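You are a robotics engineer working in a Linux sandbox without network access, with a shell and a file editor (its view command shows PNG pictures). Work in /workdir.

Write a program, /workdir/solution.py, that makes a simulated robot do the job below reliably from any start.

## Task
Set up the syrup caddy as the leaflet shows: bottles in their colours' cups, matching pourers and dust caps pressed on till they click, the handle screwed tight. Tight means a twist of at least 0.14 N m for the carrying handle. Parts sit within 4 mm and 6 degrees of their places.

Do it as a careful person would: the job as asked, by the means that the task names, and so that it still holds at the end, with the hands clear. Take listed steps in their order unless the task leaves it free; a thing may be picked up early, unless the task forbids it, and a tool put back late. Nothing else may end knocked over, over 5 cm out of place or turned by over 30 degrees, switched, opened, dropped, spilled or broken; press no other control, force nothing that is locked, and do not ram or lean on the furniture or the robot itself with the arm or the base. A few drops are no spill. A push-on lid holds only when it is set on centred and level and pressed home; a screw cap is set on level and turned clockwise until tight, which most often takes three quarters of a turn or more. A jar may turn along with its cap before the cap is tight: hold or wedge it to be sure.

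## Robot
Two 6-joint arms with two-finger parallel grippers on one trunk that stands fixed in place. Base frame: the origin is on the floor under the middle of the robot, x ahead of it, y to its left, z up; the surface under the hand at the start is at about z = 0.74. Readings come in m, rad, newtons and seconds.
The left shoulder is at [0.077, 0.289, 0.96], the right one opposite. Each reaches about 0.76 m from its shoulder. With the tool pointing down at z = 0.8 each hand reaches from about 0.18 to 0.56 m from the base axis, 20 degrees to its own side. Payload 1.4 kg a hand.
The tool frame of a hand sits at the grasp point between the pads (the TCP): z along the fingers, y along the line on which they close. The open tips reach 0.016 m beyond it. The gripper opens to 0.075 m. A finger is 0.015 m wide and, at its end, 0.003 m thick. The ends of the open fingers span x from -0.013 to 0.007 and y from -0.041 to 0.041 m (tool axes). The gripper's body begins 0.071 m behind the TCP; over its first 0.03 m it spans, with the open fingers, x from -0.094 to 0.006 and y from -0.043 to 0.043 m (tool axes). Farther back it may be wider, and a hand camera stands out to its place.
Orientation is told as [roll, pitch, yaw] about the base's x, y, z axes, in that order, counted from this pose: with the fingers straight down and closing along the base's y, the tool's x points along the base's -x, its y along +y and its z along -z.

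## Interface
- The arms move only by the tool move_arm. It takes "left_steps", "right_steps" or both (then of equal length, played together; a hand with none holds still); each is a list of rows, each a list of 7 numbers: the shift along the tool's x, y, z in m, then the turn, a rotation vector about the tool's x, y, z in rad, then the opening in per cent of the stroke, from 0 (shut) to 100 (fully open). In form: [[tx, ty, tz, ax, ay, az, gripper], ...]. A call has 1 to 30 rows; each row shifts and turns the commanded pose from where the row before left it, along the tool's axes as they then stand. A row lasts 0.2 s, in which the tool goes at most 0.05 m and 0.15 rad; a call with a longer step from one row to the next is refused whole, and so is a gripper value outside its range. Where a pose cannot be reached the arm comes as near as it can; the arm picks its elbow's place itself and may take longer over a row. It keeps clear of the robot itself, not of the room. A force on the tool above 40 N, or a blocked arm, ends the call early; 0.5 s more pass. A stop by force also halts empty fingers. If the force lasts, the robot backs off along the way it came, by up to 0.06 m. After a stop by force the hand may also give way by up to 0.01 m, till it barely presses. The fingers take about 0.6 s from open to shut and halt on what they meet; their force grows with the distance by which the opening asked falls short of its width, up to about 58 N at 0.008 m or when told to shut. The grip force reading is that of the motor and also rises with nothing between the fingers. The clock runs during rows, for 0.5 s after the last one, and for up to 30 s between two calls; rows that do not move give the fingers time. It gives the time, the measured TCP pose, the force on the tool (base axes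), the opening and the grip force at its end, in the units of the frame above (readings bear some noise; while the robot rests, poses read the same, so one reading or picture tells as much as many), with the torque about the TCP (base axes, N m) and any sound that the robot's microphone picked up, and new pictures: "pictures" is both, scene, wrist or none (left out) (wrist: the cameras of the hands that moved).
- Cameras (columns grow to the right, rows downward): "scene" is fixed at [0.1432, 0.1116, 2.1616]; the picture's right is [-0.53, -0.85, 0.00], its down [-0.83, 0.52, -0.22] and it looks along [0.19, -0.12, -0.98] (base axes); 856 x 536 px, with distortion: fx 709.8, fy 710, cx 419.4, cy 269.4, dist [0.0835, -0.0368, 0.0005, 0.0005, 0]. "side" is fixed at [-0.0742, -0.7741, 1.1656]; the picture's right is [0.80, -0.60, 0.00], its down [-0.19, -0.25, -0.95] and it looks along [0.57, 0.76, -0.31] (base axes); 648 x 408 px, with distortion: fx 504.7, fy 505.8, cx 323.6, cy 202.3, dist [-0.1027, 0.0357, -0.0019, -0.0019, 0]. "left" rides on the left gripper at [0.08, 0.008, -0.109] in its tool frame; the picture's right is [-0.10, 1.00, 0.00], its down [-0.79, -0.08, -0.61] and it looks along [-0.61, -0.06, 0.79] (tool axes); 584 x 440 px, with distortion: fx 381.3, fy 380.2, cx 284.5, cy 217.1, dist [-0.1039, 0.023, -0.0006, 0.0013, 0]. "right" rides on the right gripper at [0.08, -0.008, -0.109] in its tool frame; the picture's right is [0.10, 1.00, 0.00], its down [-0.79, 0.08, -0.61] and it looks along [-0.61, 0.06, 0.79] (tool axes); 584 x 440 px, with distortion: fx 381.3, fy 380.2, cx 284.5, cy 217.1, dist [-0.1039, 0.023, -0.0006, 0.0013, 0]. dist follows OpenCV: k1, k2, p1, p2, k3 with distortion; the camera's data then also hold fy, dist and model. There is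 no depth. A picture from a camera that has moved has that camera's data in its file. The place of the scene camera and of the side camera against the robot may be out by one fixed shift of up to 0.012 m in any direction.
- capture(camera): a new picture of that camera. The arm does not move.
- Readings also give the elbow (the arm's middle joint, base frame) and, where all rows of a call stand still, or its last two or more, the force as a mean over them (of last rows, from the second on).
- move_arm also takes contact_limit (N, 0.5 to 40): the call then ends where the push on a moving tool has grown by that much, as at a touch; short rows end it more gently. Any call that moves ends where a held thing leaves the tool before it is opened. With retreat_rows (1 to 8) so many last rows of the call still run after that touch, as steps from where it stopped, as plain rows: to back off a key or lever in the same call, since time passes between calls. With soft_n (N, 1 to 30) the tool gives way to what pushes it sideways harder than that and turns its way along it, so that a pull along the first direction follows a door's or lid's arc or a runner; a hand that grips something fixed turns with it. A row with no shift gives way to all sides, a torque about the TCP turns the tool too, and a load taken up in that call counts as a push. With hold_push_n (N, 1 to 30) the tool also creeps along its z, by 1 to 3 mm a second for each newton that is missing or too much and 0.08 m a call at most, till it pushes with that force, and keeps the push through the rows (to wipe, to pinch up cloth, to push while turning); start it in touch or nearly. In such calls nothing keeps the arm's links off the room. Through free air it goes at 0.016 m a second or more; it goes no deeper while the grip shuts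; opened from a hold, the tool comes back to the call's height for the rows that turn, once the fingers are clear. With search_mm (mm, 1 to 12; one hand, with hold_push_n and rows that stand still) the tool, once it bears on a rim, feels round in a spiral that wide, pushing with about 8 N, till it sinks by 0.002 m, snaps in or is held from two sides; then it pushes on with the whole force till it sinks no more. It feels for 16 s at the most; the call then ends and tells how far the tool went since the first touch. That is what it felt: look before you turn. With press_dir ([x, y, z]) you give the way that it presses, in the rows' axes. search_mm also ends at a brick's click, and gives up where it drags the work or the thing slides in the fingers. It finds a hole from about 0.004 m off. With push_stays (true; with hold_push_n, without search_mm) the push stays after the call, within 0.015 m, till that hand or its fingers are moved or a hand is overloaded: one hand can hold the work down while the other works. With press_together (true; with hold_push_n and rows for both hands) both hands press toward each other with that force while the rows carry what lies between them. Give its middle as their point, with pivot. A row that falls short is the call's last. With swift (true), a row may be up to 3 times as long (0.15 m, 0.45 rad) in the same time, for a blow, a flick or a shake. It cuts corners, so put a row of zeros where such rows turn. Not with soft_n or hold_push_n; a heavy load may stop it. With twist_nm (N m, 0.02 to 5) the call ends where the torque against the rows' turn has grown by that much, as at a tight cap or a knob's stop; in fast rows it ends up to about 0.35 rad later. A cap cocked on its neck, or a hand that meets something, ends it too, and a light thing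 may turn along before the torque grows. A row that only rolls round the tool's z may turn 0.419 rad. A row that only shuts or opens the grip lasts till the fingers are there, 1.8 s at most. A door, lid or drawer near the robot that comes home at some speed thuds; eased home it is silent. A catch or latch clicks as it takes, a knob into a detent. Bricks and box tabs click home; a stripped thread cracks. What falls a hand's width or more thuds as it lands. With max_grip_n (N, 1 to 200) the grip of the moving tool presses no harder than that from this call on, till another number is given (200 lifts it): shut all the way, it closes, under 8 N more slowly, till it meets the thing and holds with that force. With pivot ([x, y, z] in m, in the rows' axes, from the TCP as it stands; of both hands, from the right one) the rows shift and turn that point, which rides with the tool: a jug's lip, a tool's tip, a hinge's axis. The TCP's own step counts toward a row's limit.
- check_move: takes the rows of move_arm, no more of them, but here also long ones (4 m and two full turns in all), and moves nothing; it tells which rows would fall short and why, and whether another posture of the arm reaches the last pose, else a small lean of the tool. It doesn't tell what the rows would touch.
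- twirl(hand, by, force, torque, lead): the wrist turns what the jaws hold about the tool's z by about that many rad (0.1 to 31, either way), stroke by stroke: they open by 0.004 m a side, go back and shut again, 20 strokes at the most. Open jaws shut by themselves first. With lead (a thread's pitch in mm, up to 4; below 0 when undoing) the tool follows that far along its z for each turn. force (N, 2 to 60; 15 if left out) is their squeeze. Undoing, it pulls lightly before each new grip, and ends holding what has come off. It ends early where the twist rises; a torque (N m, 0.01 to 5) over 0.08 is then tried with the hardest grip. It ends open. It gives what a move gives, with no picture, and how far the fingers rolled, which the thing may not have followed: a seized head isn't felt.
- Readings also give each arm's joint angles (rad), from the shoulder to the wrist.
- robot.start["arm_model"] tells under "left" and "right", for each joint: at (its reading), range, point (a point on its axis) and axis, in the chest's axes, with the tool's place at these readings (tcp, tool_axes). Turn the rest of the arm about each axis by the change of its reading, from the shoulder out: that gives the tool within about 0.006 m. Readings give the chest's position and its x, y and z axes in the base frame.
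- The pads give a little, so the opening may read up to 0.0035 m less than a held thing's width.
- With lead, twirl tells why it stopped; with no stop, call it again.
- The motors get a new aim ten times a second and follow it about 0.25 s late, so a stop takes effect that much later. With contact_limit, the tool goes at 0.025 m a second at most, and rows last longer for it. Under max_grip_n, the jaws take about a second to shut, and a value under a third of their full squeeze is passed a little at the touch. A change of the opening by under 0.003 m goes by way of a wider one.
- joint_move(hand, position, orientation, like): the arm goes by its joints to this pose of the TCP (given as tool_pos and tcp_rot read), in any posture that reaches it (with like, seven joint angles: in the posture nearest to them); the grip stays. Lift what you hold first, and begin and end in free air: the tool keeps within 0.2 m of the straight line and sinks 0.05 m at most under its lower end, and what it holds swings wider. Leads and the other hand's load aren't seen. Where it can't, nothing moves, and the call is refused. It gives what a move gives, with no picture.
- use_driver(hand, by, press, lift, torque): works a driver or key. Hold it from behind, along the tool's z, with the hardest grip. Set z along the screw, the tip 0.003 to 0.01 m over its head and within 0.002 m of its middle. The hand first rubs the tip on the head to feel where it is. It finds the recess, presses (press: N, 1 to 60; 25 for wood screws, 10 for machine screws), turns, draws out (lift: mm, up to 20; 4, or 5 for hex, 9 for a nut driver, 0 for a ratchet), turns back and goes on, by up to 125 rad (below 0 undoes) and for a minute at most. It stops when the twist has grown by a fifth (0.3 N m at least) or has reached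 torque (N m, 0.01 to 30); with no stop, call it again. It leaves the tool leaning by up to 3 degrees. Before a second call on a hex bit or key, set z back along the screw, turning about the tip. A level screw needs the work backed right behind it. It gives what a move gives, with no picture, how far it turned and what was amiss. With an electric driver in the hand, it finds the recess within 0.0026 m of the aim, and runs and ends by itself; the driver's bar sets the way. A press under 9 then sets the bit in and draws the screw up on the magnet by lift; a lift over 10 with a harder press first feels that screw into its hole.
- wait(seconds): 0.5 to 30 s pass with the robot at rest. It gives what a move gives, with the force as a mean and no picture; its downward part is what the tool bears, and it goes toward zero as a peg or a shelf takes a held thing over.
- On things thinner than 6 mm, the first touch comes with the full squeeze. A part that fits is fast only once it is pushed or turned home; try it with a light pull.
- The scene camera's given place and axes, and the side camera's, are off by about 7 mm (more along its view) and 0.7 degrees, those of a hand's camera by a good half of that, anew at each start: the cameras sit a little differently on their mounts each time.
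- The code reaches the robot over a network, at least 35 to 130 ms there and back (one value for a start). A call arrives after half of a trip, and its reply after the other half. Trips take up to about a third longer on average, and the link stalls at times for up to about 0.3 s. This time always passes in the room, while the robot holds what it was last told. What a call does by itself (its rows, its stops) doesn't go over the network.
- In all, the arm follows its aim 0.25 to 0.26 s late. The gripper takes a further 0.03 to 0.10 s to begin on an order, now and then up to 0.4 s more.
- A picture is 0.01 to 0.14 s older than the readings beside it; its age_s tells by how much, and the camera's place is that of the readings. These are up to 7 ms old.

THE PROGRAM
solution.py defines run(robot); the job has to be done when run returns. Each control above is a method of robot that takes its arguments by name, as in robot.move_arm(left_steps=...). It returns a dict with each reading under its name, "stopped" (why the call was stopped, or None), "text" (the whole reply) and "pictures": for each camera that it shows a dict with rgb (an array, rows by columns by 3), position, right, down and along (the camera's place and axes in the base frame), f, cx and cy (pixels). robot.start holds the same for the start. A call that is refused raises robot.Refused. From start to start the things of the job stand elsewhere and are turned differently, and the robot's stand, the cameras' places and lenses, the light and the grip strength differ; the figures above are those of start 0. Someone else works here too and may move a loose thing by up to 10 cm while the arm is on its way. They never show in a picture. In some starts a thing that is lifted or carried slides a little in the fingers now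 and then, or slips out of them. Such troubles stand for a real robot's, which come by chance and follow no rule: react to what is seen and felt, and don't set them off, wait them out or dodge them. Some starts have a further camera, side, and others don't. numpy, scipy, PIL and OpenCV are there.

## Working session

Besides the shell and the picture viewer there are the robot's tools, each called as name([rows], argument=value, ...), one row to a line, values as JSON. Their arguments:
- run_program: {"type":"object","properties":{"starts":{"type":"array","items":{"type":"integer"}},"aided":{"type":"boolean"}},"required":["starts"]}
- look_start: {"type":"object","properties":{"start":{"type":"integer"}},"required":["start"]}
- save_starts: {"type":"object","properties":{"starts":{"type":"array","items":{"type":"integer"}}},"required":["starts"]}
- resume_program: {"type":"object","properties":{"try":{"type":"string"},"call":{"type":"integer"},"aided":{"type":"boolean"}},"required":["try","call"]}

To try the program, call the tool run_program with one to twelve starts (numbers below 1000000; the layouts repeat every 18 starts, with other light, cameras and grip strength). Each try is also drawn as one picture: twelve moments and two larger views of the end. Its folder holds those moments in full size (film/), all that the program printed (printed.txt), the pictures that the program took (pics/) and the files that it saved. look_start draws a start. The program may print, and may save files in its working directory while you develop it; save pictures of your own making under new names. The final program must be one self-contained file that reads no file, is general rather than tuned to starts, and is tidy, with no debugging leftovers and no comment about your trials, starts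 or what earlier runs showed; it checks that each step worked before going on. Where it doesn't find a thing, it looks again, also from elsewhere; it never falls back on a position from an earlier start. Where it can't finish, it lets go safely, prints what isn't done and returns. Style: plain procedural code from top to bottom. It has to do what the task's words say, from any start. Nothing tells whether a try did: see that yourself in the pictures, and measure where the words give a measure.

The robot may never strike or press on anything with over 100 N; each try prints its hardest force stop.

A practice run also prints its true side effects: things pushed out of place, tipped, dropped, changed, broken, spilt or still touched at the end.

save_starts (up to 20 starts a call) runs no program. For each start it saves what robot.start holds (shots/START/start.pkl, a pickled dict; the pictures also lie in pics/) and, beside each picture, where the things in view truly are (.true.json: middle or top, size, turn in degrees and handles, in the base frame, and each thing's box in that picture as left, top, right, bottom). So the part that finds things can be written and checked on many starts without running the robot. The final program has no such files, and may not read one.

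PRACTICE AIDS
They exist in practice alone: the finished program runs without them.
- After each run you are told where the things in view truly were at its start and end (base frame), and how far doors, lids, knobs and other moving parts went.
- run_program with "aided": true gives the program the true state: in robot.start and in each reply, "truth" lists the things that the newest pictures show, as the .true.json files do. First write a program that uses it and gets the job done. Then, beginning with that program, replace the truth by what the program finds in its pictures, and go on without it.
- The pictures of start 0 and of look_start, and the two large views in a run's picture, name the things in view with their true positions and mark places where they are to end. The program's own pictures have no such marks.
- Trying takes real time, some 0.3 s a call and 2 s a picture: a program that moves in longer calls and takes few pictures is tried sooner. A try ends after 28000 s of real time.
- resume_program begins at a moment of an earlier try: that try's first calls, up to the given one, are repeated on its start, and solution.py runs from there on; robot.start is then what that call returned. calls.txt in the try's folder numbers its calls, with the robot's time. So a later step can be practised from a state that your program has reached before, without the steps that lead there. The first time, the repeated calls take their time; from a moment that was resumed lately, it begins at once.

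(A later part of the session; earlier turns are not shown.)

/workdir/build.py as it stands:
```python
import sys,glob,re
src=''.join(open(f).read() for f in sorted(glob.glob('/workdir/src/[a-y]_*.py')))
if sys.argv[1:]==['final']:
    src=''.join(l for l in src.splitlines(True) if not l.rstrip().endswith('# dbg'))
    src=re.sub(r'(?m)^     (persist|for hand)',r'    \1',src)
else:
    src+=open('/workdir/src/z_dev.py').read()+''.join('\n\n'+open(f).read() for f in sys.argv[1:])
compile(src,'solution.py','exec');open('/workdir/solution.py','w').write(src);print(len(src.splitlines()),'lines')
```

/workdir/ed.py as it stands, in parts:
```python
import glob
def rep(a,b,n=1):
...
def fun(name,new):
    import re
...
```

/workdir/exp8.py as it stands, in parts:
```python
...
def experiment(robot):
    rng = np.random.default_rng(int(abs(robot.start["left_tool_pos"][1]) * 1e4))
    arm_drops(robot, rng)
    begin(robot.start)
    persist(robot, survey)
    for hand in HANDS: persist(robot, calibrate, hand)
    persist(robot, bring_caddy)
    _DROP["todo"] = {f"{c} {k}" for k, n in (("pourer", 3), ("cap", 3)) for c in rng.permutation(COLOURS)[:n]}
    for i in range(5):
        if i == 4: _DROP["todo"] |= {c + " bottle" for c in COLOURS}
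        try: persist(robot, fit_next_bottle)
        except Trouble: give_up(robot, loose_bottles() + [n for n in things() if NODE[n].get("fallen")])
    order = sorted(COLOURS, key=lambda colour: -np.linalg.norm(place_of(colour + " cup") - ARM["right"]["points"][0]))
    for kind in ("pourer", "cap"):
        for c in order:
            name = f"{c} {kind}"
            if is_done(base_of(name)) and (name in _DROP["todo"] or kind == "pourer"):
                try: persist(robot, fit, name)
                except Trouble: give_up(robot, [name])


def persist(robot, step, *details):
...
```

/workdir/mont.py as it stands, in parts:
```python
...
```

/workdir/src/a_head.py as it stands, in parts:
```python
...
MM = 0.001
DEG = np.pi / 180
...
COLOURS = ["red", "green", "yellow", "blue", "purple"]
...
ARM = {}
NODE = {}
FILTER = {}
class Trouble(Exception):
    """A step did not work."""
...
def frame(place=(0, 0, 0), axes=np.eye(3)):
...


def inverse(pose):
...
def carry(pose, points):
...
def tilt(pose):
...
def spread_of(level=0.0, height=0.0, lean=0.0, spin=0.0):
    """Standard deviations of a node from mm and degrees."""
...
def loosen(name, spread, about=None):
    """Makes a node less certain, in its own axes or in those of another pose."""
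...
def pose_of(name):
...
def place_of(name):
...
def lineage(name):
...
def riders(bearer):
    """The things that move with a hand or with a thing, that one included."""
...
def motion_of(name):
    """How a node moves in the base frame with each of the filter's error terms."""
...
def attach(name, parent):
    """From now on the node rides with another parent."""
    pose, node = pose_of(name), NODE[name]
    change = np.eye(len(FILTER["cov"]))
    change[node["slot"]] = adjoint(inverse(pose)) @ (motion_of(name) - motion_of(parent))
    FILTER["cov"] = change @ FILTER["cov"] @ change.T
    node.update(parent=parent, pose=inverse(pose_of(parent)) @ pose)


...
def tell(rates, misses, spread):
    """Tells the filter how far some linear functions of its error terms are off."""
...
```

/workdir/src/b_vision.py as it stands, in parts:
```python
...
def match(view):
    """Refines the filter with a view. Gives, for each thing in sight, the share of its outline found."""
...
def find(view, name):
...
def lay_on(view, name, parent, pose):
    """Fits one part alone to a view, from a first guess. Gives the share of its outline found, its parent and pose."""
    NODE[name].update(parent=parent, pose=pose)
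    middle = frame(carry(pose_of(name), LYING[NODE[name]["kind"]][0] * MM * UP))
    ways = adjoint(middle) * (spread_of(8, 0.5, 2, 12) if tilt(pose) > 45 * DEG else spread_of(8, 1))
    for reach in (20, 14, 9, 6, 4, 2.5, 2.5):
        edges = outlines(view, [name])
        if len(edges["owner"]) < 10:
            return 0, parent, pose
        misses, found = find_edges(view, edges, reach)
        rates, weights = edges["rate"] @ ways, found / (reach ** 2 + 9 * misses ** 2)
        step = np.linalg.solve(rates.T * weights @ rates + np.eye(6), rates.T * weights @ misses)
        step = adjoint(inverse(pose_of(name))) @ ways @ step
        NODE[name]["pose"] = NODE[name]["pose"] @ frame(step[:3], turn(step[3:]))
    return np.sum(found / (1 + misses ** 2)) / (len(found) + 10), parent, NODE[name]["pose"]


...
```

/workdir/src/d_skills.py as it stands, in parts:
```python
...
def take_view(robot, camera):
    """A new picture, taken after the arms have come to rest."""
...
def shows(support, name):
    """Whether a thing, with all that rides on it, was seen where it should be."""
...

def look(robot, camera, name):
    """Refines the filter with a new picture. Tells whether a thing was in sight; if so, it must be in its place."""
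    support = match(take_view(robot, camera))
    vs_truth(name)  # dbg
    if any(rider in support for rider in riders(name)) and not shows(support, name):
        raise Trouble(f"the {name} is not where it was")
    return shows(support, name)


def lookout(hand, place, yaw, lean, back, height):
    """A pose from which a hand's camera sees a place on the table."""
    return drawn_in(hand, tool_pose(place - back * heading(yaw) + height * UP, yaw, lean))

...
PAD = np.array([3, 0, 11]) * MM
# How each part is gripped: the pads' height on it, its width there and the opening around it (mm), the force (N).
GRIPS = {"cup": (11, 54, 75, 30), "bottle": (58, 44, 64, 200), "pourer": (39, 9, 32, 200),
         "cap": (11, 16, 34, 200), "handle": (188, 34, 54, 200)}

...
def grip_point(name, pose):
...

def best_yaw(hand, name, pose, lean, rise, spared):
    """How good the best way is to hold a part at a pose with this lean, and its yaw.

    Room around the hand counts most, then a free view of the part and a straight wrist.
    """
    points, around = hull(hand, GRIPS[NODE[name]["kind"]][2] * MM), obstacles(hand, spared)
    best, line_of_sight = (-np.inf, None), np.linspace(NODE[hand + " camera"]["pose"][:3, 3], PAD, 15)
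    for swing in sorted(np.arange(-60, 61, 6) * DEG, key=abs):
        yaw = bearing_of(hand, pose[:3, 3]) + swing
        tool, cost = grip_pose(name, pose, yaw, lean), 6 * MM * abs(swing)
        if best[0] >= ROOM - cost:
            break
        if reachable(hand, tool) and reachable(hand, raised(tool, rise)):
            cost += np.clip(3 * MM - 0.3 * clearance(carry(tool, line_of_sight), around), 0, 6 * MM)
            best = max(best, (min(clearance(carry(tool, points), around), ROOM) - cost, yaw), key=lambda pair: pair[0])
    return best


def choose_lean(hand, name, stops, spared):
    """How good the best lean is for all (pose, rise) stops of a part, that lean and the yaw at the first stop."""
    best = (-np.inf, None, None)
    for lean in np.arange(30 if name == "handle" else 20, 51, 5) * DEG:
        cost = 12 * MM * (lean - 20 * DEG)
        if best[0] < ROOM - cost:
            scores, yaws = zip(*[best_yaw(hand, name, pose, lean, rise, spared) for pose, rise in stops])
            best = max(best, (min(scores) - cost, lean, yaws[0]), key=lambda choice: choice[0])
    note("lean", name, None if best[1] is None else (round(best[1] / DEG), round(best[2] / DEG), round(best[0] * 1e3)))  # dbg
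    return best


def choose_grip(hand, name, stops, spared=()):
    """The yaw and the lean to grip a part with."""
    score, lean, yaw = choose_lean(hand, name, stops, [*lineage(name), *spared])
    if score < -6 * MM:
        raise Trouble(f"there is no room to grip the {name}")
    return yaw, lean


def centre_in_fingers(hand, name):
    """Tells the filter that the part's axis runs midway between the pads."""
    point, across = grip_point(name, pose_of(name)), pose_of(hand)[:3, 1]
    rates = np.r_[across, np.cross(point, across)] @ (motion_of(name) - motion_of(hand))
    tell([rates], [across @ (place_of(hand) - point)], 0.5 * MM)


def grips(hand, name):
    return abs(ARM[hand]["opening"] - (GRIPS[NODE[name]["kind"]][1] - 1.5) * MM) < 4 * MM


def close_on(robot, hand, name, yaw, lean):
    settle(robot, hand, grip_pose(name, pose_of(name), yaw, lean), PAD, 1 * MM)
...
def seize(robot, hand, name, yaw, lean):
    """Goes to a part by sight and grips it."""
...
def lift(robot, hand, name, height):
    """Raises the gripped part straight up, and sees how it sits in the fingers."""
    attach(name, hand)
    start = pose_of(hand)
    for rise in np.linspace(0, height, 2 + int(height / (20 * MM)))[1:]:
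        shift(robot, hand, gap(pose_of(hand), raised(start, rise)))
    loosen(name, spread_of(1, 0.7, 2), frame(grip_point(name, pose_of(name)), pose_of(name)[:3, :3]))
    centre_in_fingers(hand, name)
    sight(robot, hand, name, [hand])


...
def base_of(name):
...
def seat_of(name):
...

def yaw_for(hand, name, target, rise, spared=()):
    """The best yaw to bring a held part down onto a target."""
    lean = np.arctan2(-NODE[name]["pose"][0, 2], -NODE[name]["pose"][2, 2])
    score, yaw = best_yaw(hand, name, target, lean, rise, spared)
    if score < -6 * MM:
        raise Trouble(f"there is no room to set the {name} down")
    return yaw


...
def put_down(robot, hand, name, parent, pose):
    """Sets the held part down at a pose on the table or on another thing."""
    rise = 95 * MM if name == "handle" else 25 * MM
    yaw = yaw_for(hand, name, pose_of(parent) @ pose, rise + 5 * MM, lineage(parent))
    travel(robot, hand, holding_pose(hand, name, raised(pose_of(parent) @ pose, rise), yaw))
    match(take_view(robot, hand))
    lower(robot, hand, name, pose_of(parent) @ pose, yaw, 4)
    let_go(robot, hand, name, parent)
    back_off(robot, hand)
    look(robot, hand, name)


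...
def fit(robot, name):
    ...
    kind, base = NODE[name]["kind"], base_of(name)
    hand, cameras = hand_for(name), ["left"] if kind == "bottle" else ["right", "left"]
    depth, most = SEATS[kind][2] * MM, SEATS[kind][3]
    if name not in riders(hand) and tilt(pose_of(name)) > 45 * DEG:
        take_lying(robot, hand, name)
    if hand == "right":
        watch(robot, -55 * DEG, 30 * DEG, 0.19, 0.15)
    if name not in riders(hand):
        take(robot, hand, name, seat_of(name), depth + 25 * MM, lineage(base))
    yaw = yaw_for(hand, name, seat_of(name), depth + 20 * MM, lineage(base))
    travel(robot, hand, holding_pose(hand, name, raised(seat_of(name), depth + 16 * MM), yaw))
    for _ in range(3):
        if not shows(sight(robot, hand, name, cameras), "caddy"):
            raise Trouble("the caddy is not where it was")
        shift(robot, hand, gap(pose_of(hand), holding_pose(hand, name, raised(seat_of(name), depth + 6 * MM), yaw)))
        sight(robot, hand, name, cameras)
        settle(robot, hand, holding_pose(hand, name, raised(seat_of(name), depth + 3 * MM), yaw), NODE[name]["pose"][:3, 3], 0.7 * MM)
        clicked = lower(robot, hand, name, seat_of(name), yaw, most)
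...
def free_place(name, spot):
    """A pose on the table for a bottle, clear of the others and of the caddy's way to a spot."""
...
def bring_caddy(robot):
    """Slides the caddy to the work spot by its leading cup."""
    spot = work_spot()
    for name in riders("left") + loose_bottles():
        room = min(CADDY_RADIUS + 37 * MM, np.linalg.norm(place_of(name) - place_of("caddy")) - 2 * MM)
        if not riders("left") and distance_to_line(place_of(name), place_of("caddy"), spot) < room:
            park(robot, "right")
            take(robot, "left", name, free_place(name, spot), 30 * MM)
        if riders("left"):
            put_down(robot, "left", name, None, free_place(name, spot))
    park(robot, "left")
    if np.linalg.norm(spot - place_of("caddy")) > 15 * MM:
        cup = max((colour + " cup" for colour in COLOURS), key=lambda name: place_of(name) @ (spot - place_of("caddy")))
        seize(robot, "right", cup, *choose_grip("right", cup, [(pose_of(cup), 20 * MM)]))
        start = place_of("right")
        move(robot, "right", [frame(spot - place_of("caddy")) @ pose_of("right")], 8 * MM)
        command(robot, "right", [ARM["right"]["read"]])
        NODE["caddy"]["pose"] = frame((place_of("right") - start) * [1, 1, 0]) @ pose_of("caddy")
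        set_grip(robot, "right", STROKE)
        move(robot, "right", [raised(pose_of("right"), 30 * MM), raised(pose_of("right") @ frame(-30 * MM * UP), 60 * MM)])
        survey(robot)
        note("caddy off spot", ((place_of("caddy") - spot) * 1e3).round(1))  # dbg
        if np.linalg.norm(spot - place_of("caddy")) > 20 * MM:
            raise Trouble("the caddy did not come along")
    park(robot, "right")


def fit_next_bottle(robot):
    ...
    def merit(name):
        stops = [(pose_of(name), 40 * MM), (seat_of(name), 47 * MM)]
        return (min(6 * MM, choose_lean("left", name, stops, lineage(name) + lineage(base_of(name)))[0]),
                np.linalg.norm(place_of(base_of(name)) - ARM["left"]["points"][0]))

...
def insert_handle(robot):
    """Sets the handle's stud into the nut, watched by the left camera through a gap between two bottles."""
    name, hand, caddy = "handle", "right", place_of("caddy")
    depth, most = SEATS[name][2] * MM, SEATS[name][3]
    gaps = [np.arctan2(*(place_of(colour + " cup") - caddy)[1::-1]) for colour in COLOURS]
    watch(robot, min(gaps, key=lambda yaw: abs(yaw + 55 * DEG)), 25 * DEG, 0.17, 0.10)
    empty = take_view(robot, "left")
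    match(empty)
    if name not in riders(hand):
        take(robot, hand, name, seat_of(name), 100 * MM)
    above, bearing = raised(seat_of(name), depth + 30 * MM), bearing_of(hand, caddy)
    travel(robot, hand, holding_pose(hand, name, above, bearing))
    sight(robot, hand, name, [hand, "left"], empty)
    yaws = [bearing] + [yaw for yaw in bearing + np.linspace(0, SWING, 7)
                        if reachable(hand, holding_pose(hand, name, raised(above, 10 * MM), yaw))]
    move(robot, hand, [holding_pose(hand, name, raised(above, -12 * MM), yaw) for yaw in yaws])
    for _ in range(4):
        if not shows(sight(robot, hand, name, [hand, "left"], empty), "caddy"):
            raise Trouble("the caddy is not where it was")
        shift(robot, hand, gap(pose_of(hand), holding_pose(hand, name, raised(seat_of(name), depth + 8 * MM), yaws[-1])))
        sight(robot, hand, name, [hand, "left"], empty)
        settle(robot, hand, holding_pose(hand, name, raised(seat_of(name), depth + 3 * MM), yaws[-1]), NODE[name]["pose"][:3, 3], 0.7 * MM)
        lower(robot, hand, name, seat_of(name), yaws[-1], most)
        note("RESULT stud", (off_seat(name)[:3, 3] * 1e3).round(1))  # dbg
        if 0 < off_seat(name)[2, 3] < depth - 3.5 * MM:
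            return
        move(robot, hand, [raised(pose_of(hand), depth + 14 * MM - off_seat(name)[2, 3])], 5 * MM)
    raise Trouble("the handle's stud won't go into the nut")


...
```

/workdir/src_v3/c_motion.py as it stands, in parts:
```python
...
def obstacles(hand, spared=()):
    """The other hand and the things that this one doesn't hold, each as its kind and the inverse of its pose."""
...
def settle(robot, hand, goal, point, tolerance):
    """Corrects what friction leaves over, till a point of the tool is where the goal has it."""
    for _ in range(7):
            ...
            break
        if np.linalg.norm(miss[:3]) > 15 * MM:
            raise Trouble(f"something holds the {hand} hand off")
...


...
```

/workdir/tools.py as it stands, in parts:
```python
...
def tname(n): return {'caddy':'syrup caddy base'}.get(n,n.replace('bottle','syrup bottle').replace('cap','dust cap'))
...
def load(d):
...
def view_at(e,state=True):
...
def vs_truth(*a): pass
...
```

View /workdir/v/a.png

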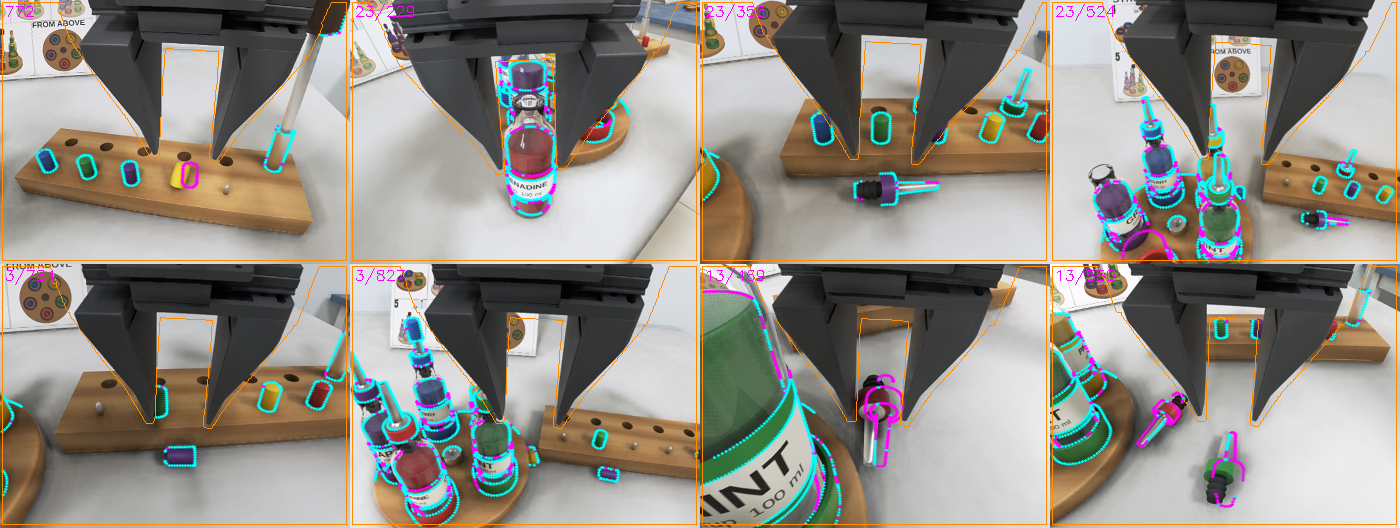

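```bash
cd /workdir && cat > p2.py <<'E'
from ed import *
fun('look','''
def look(robot, camera, name):
    """Refines the filter with a new picture. Tells whether a thing was in sight; if so, it must be near its place."""
    view = take_view(robot, camera)
    for doubt in (4, 12, 0):
        support = match(view)
        vs_truth(name)  # dbg
        if shows(support, name) or not any(rider in support for rider in riders(name)):
            return shows(support, name)
        loosen(lineage(name)[-1], spread_of(doubt, 0, 0, doubt / 2), frame(place_of(name)))
    raise Trouble(f"the {name} is not where it was")
''')
rep('''        if np.linalg.norm(miss[:3]) > 15 * MM:''','''        if np.linalg.norm(miss[:3]) > 15 * MM or np.linalg.norm(ARM[hand]["force"]) > 18:''')
rep('''# How each part is gripped: the pads' height on it, its width there and the opening around it (mm), the force (N).
GRIPS = {"cup": (11, 54, 75, 30), "bottle": (58, 44, 64, 200), "pourer": (39, 9, 32, 200),
         "cap": (11, 16, 34, 200), "handle": (188, 34, 54, 200)}''','''# How each part is gripped: the pads' height on it, the openings that hold it and that clear it (mm), the force (N).
GRIPS = {"cup": (11, (48, 57), 75, 30), "bottle": (58, (38, 47), 64, 200), "pourer": (39, (3, 27), 32, 200),
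         "cap": (11, (10, 19), 34, 200), "handle": (188, (28, 37), 54, 200)}''')
fun('grips','''
def grips(hand, name):
    least, most = GRIPS[NODE[name]["kind"]][1]
    return least < ARM[hand]["opening"] / MM < most
''')
rep('''def best_yaw(hand, name, pose, lean, rise, spared):''','''def best_yaw(hand, name, lean, pose, rise, parent):''')
rep('''    """How good the best way is to hold a part at a pose with this lean, and its yaw.
''','''    """How good the best way is to hold a part with this lean at a pose on some parent, and its yaw.
''')
rep('''obstacles(hand, spared)
    best, line''','''obstacles(hand, [name] + lineage(parent))
    best, line''')
rep('''def choose_lean(hand, name, stops, spared):
    """How good the best lean is for all (pose, rise) stops of a part, that lean and the yaw at the first stop."""''','''def choose_lean(hand, name, stops):
    """How good the best lean is for all (pose, rise, parent) stops of a part, that lean and the first yaw."""''')
rep('''[best_yaw(hand, name, pose, lean, rise, spared) for pose, rise in stops]''','''[best_yaw(hand, name, lean, *stop) for stop in stops]''')
rep('''def choose_grip(hand, name, stops, spared=()):''','''def choose_grip(hand, name, stops):''')
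rep('''choose_lean(hand, name, stops, [*lineage(name), *spared])''','''choose_lean(hand, name, stops)''')
fun('take','''
def take(robot, hand, name, *stop):
    """Lifts a standing part off its place, held in a way that suits its next stop."""
    height, parent = 95 * MM if name == "handle" else 30 * MM, NODE[name]["parent"]
    seize(robot, hand, name, *choose_grip(hand, name, [(pose_of(name), height + 10 * MM, parent), stop]))
    NODE[name].update(home=(parent, NODE[name]["pose"]), fallen=False)
    lift(robot, hand, name, height)
''')
rep('''def yaw_for(hand, name, target, rise, spared=()):
    """The best yaw to bring a held part down onto a target."""''','''def yaw_for(hand, name, *stop):
    """The best yaw to bring a held part down at a stop."""''')
rep('''best_yaw(hand, name, target, lean, rise, spared)''','''best_yaw(hand, name, lean, *stop)''')
rep('''rise + 5 * MM, lineage(parent))''','''rise + 5 * MM, parent)''')
rep('''depth + 25 * MM, lineage(base))''','''depth + 25 * MM, base)''')
rep('''depth + 20 * MM, lineage(base))''','''depth + 20 * MM, base)''')
rep('''free_place(name, spot), 30 * MM)''','''free_place(name, spot), 30 * MM, None)''')
rep('''[(pose_of(cup), 20 * MM)]''','''[(pose_of(cup), 20 * MM, "caddy")]''')
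rep('''        stops = [(pose_of(name), 40 * MM), (seat_of(name), 47 * MM)]
        return (min(6 * MM, choose_lean("left", name, stops, lineage(name) + lineage(base_of(name)))[0]),''','''        stops = [(pose_of(name), 40 * MM, None), (seat_of(name), 47 * MM, base_of(name))]
        return (min(6 * MM, choose_lean("left", name, stops)[0]),''')
rep('''seat_of(name), 100 * MM)''','''seat_of(name), 100 * MM, "caddy")''')
rep('''(spread_of(8, 0.5, 2, 12) if tilt(pose) > 45 * DEG else spread_of(8, 1))''','''spread_of(8, 1, 6, 12)''')
fun('centre_in_fingers','''
def centre_in_fingers(hand, name):
    """Tells the filter that the part's axis runs midway between the pads."""
    point, across = grip_point(name, pose_of(name)), pose_of(hand)[:3, 1]
    rates = np.r_[across, np.cross(point, across)] @ (motion_of(name) - motion_of(hand))
    tell([rates], [across @ (place_of(hand) - point)], 0.5 * MM)
''')
E
python3 p2.py; cat > t20.py <<'E'
exec(open('/workdir/tools.py').read())
def note(*a): pass
import re
for r in sorted(glob.glob('runs/01[56]_start*')):
    ns=[int(l.split()[0]) for l in open(r+'/notes.txt') if 'caddy off spot' in l]
    if not ns: continue
    L=load(r);e=L[ns[0]];T={t['name']:t for t in e['out'].get('truth') or []}
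    if not T: continue
    v=view_at(e);B=[c+' bottle' for c in COLOURS]
    for n in ['caddy','rack']+B: find(v,n)
    p0={n:place_of(n) for n in B};s=match(v);off=(place_of('caddy')-T['syrup caddy base']['centre'])[:2]
    f=lambda p,n:np.linalg.norm((p-T[tname(n)]['centre'])[:2]-off)*1e3
    print(r[5:],' '.join('%.0f>%.0f(%.0f)'%(f(p0[n],n),f(place_of(n),n),1e3*np.sqrt(np.diag(FILTER['cov'])[NODE[n]['slot']][0])) for n in B if tname(n) in T))
E
python3 t20.py
```

```text
015_start13 2>2(12) 6>6(12) 4>4(12) 3>3(12) 3>3(12)
015_start16 2>2(12) 8>8(12) 14>14(12) 1>9(2) 8>8(12)
015_start20 5>9(3) 9>8(3) 6>8(3) 3>6(3) 4>4(12)
015_start21 2>9(3) 3>3(12) 0>0(12) 0>0(12) 1>11(3)
015_start22 4>9(2) 5>5(12) 6>8(3) 6>6(2) 4>4(12)
015_start24 4>9(2) 8>8(2) 6>10(3) 7>8(2) 10>12(3)
015_start25 5>10(3) 7>7(12) 5>12(4) 1>1(12) 7>7(12)
015_start26 4>4(12) 2>9(2) 2>9(3) 3>10(2) 3>3(12)
016_start10 5>5(2) 13>8(2) 4>4(12) 3>4(2) 6>9(3)
016_start13 2>2(12) 7>7(12) 5>5(12) 3>3(12) 4>4(12)
016_start23 12>8(2) 14>12(3) 21>21(12) 13>9(2) 13>13(12)
016_start3 4>4(12) 3>7(2) 3>3(12) 2>7(2) 4>8(3)
016_start5 6>7(3) 11>11(12) 20>20(12) 7>7(12) 11>11(12)
016_start8 3>8(3) 7>7(12) 2>12(3) 2>2(12) 6>6(12)
```

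```bash
cd /workdir && cat > p3.py <<'E'
from ed import *
rep('''        pose, node = pose_of(name), NODE[name]
        eye = carry(inverse(pose), camera[:3, 3])
''','''        pose, node = pose_of(name), NODE[name]
        if node["kind"] == "bottle" and view["camera"] == "scene camera":
            continue  # From that far its bands run together.
        eye = carry(inverse(pose), camera[:3, 3])
''')
rep('''    loosen(name, spread_of(1, 0.7, 2), frame(''','''    askew = abs(NODE[name]["pose"][1, 2]) / DEG
    loosen(name, spread_of(1, 0.7, max(2, askew)), frame(''')
rep('''        persist(robot, calibrate, hand)
''','''        persist(robot, calibrate, hand)
     persist(robot, survey)
''')
E
python3 p3.py; python3 build.py
```

```text
1850 lines
```

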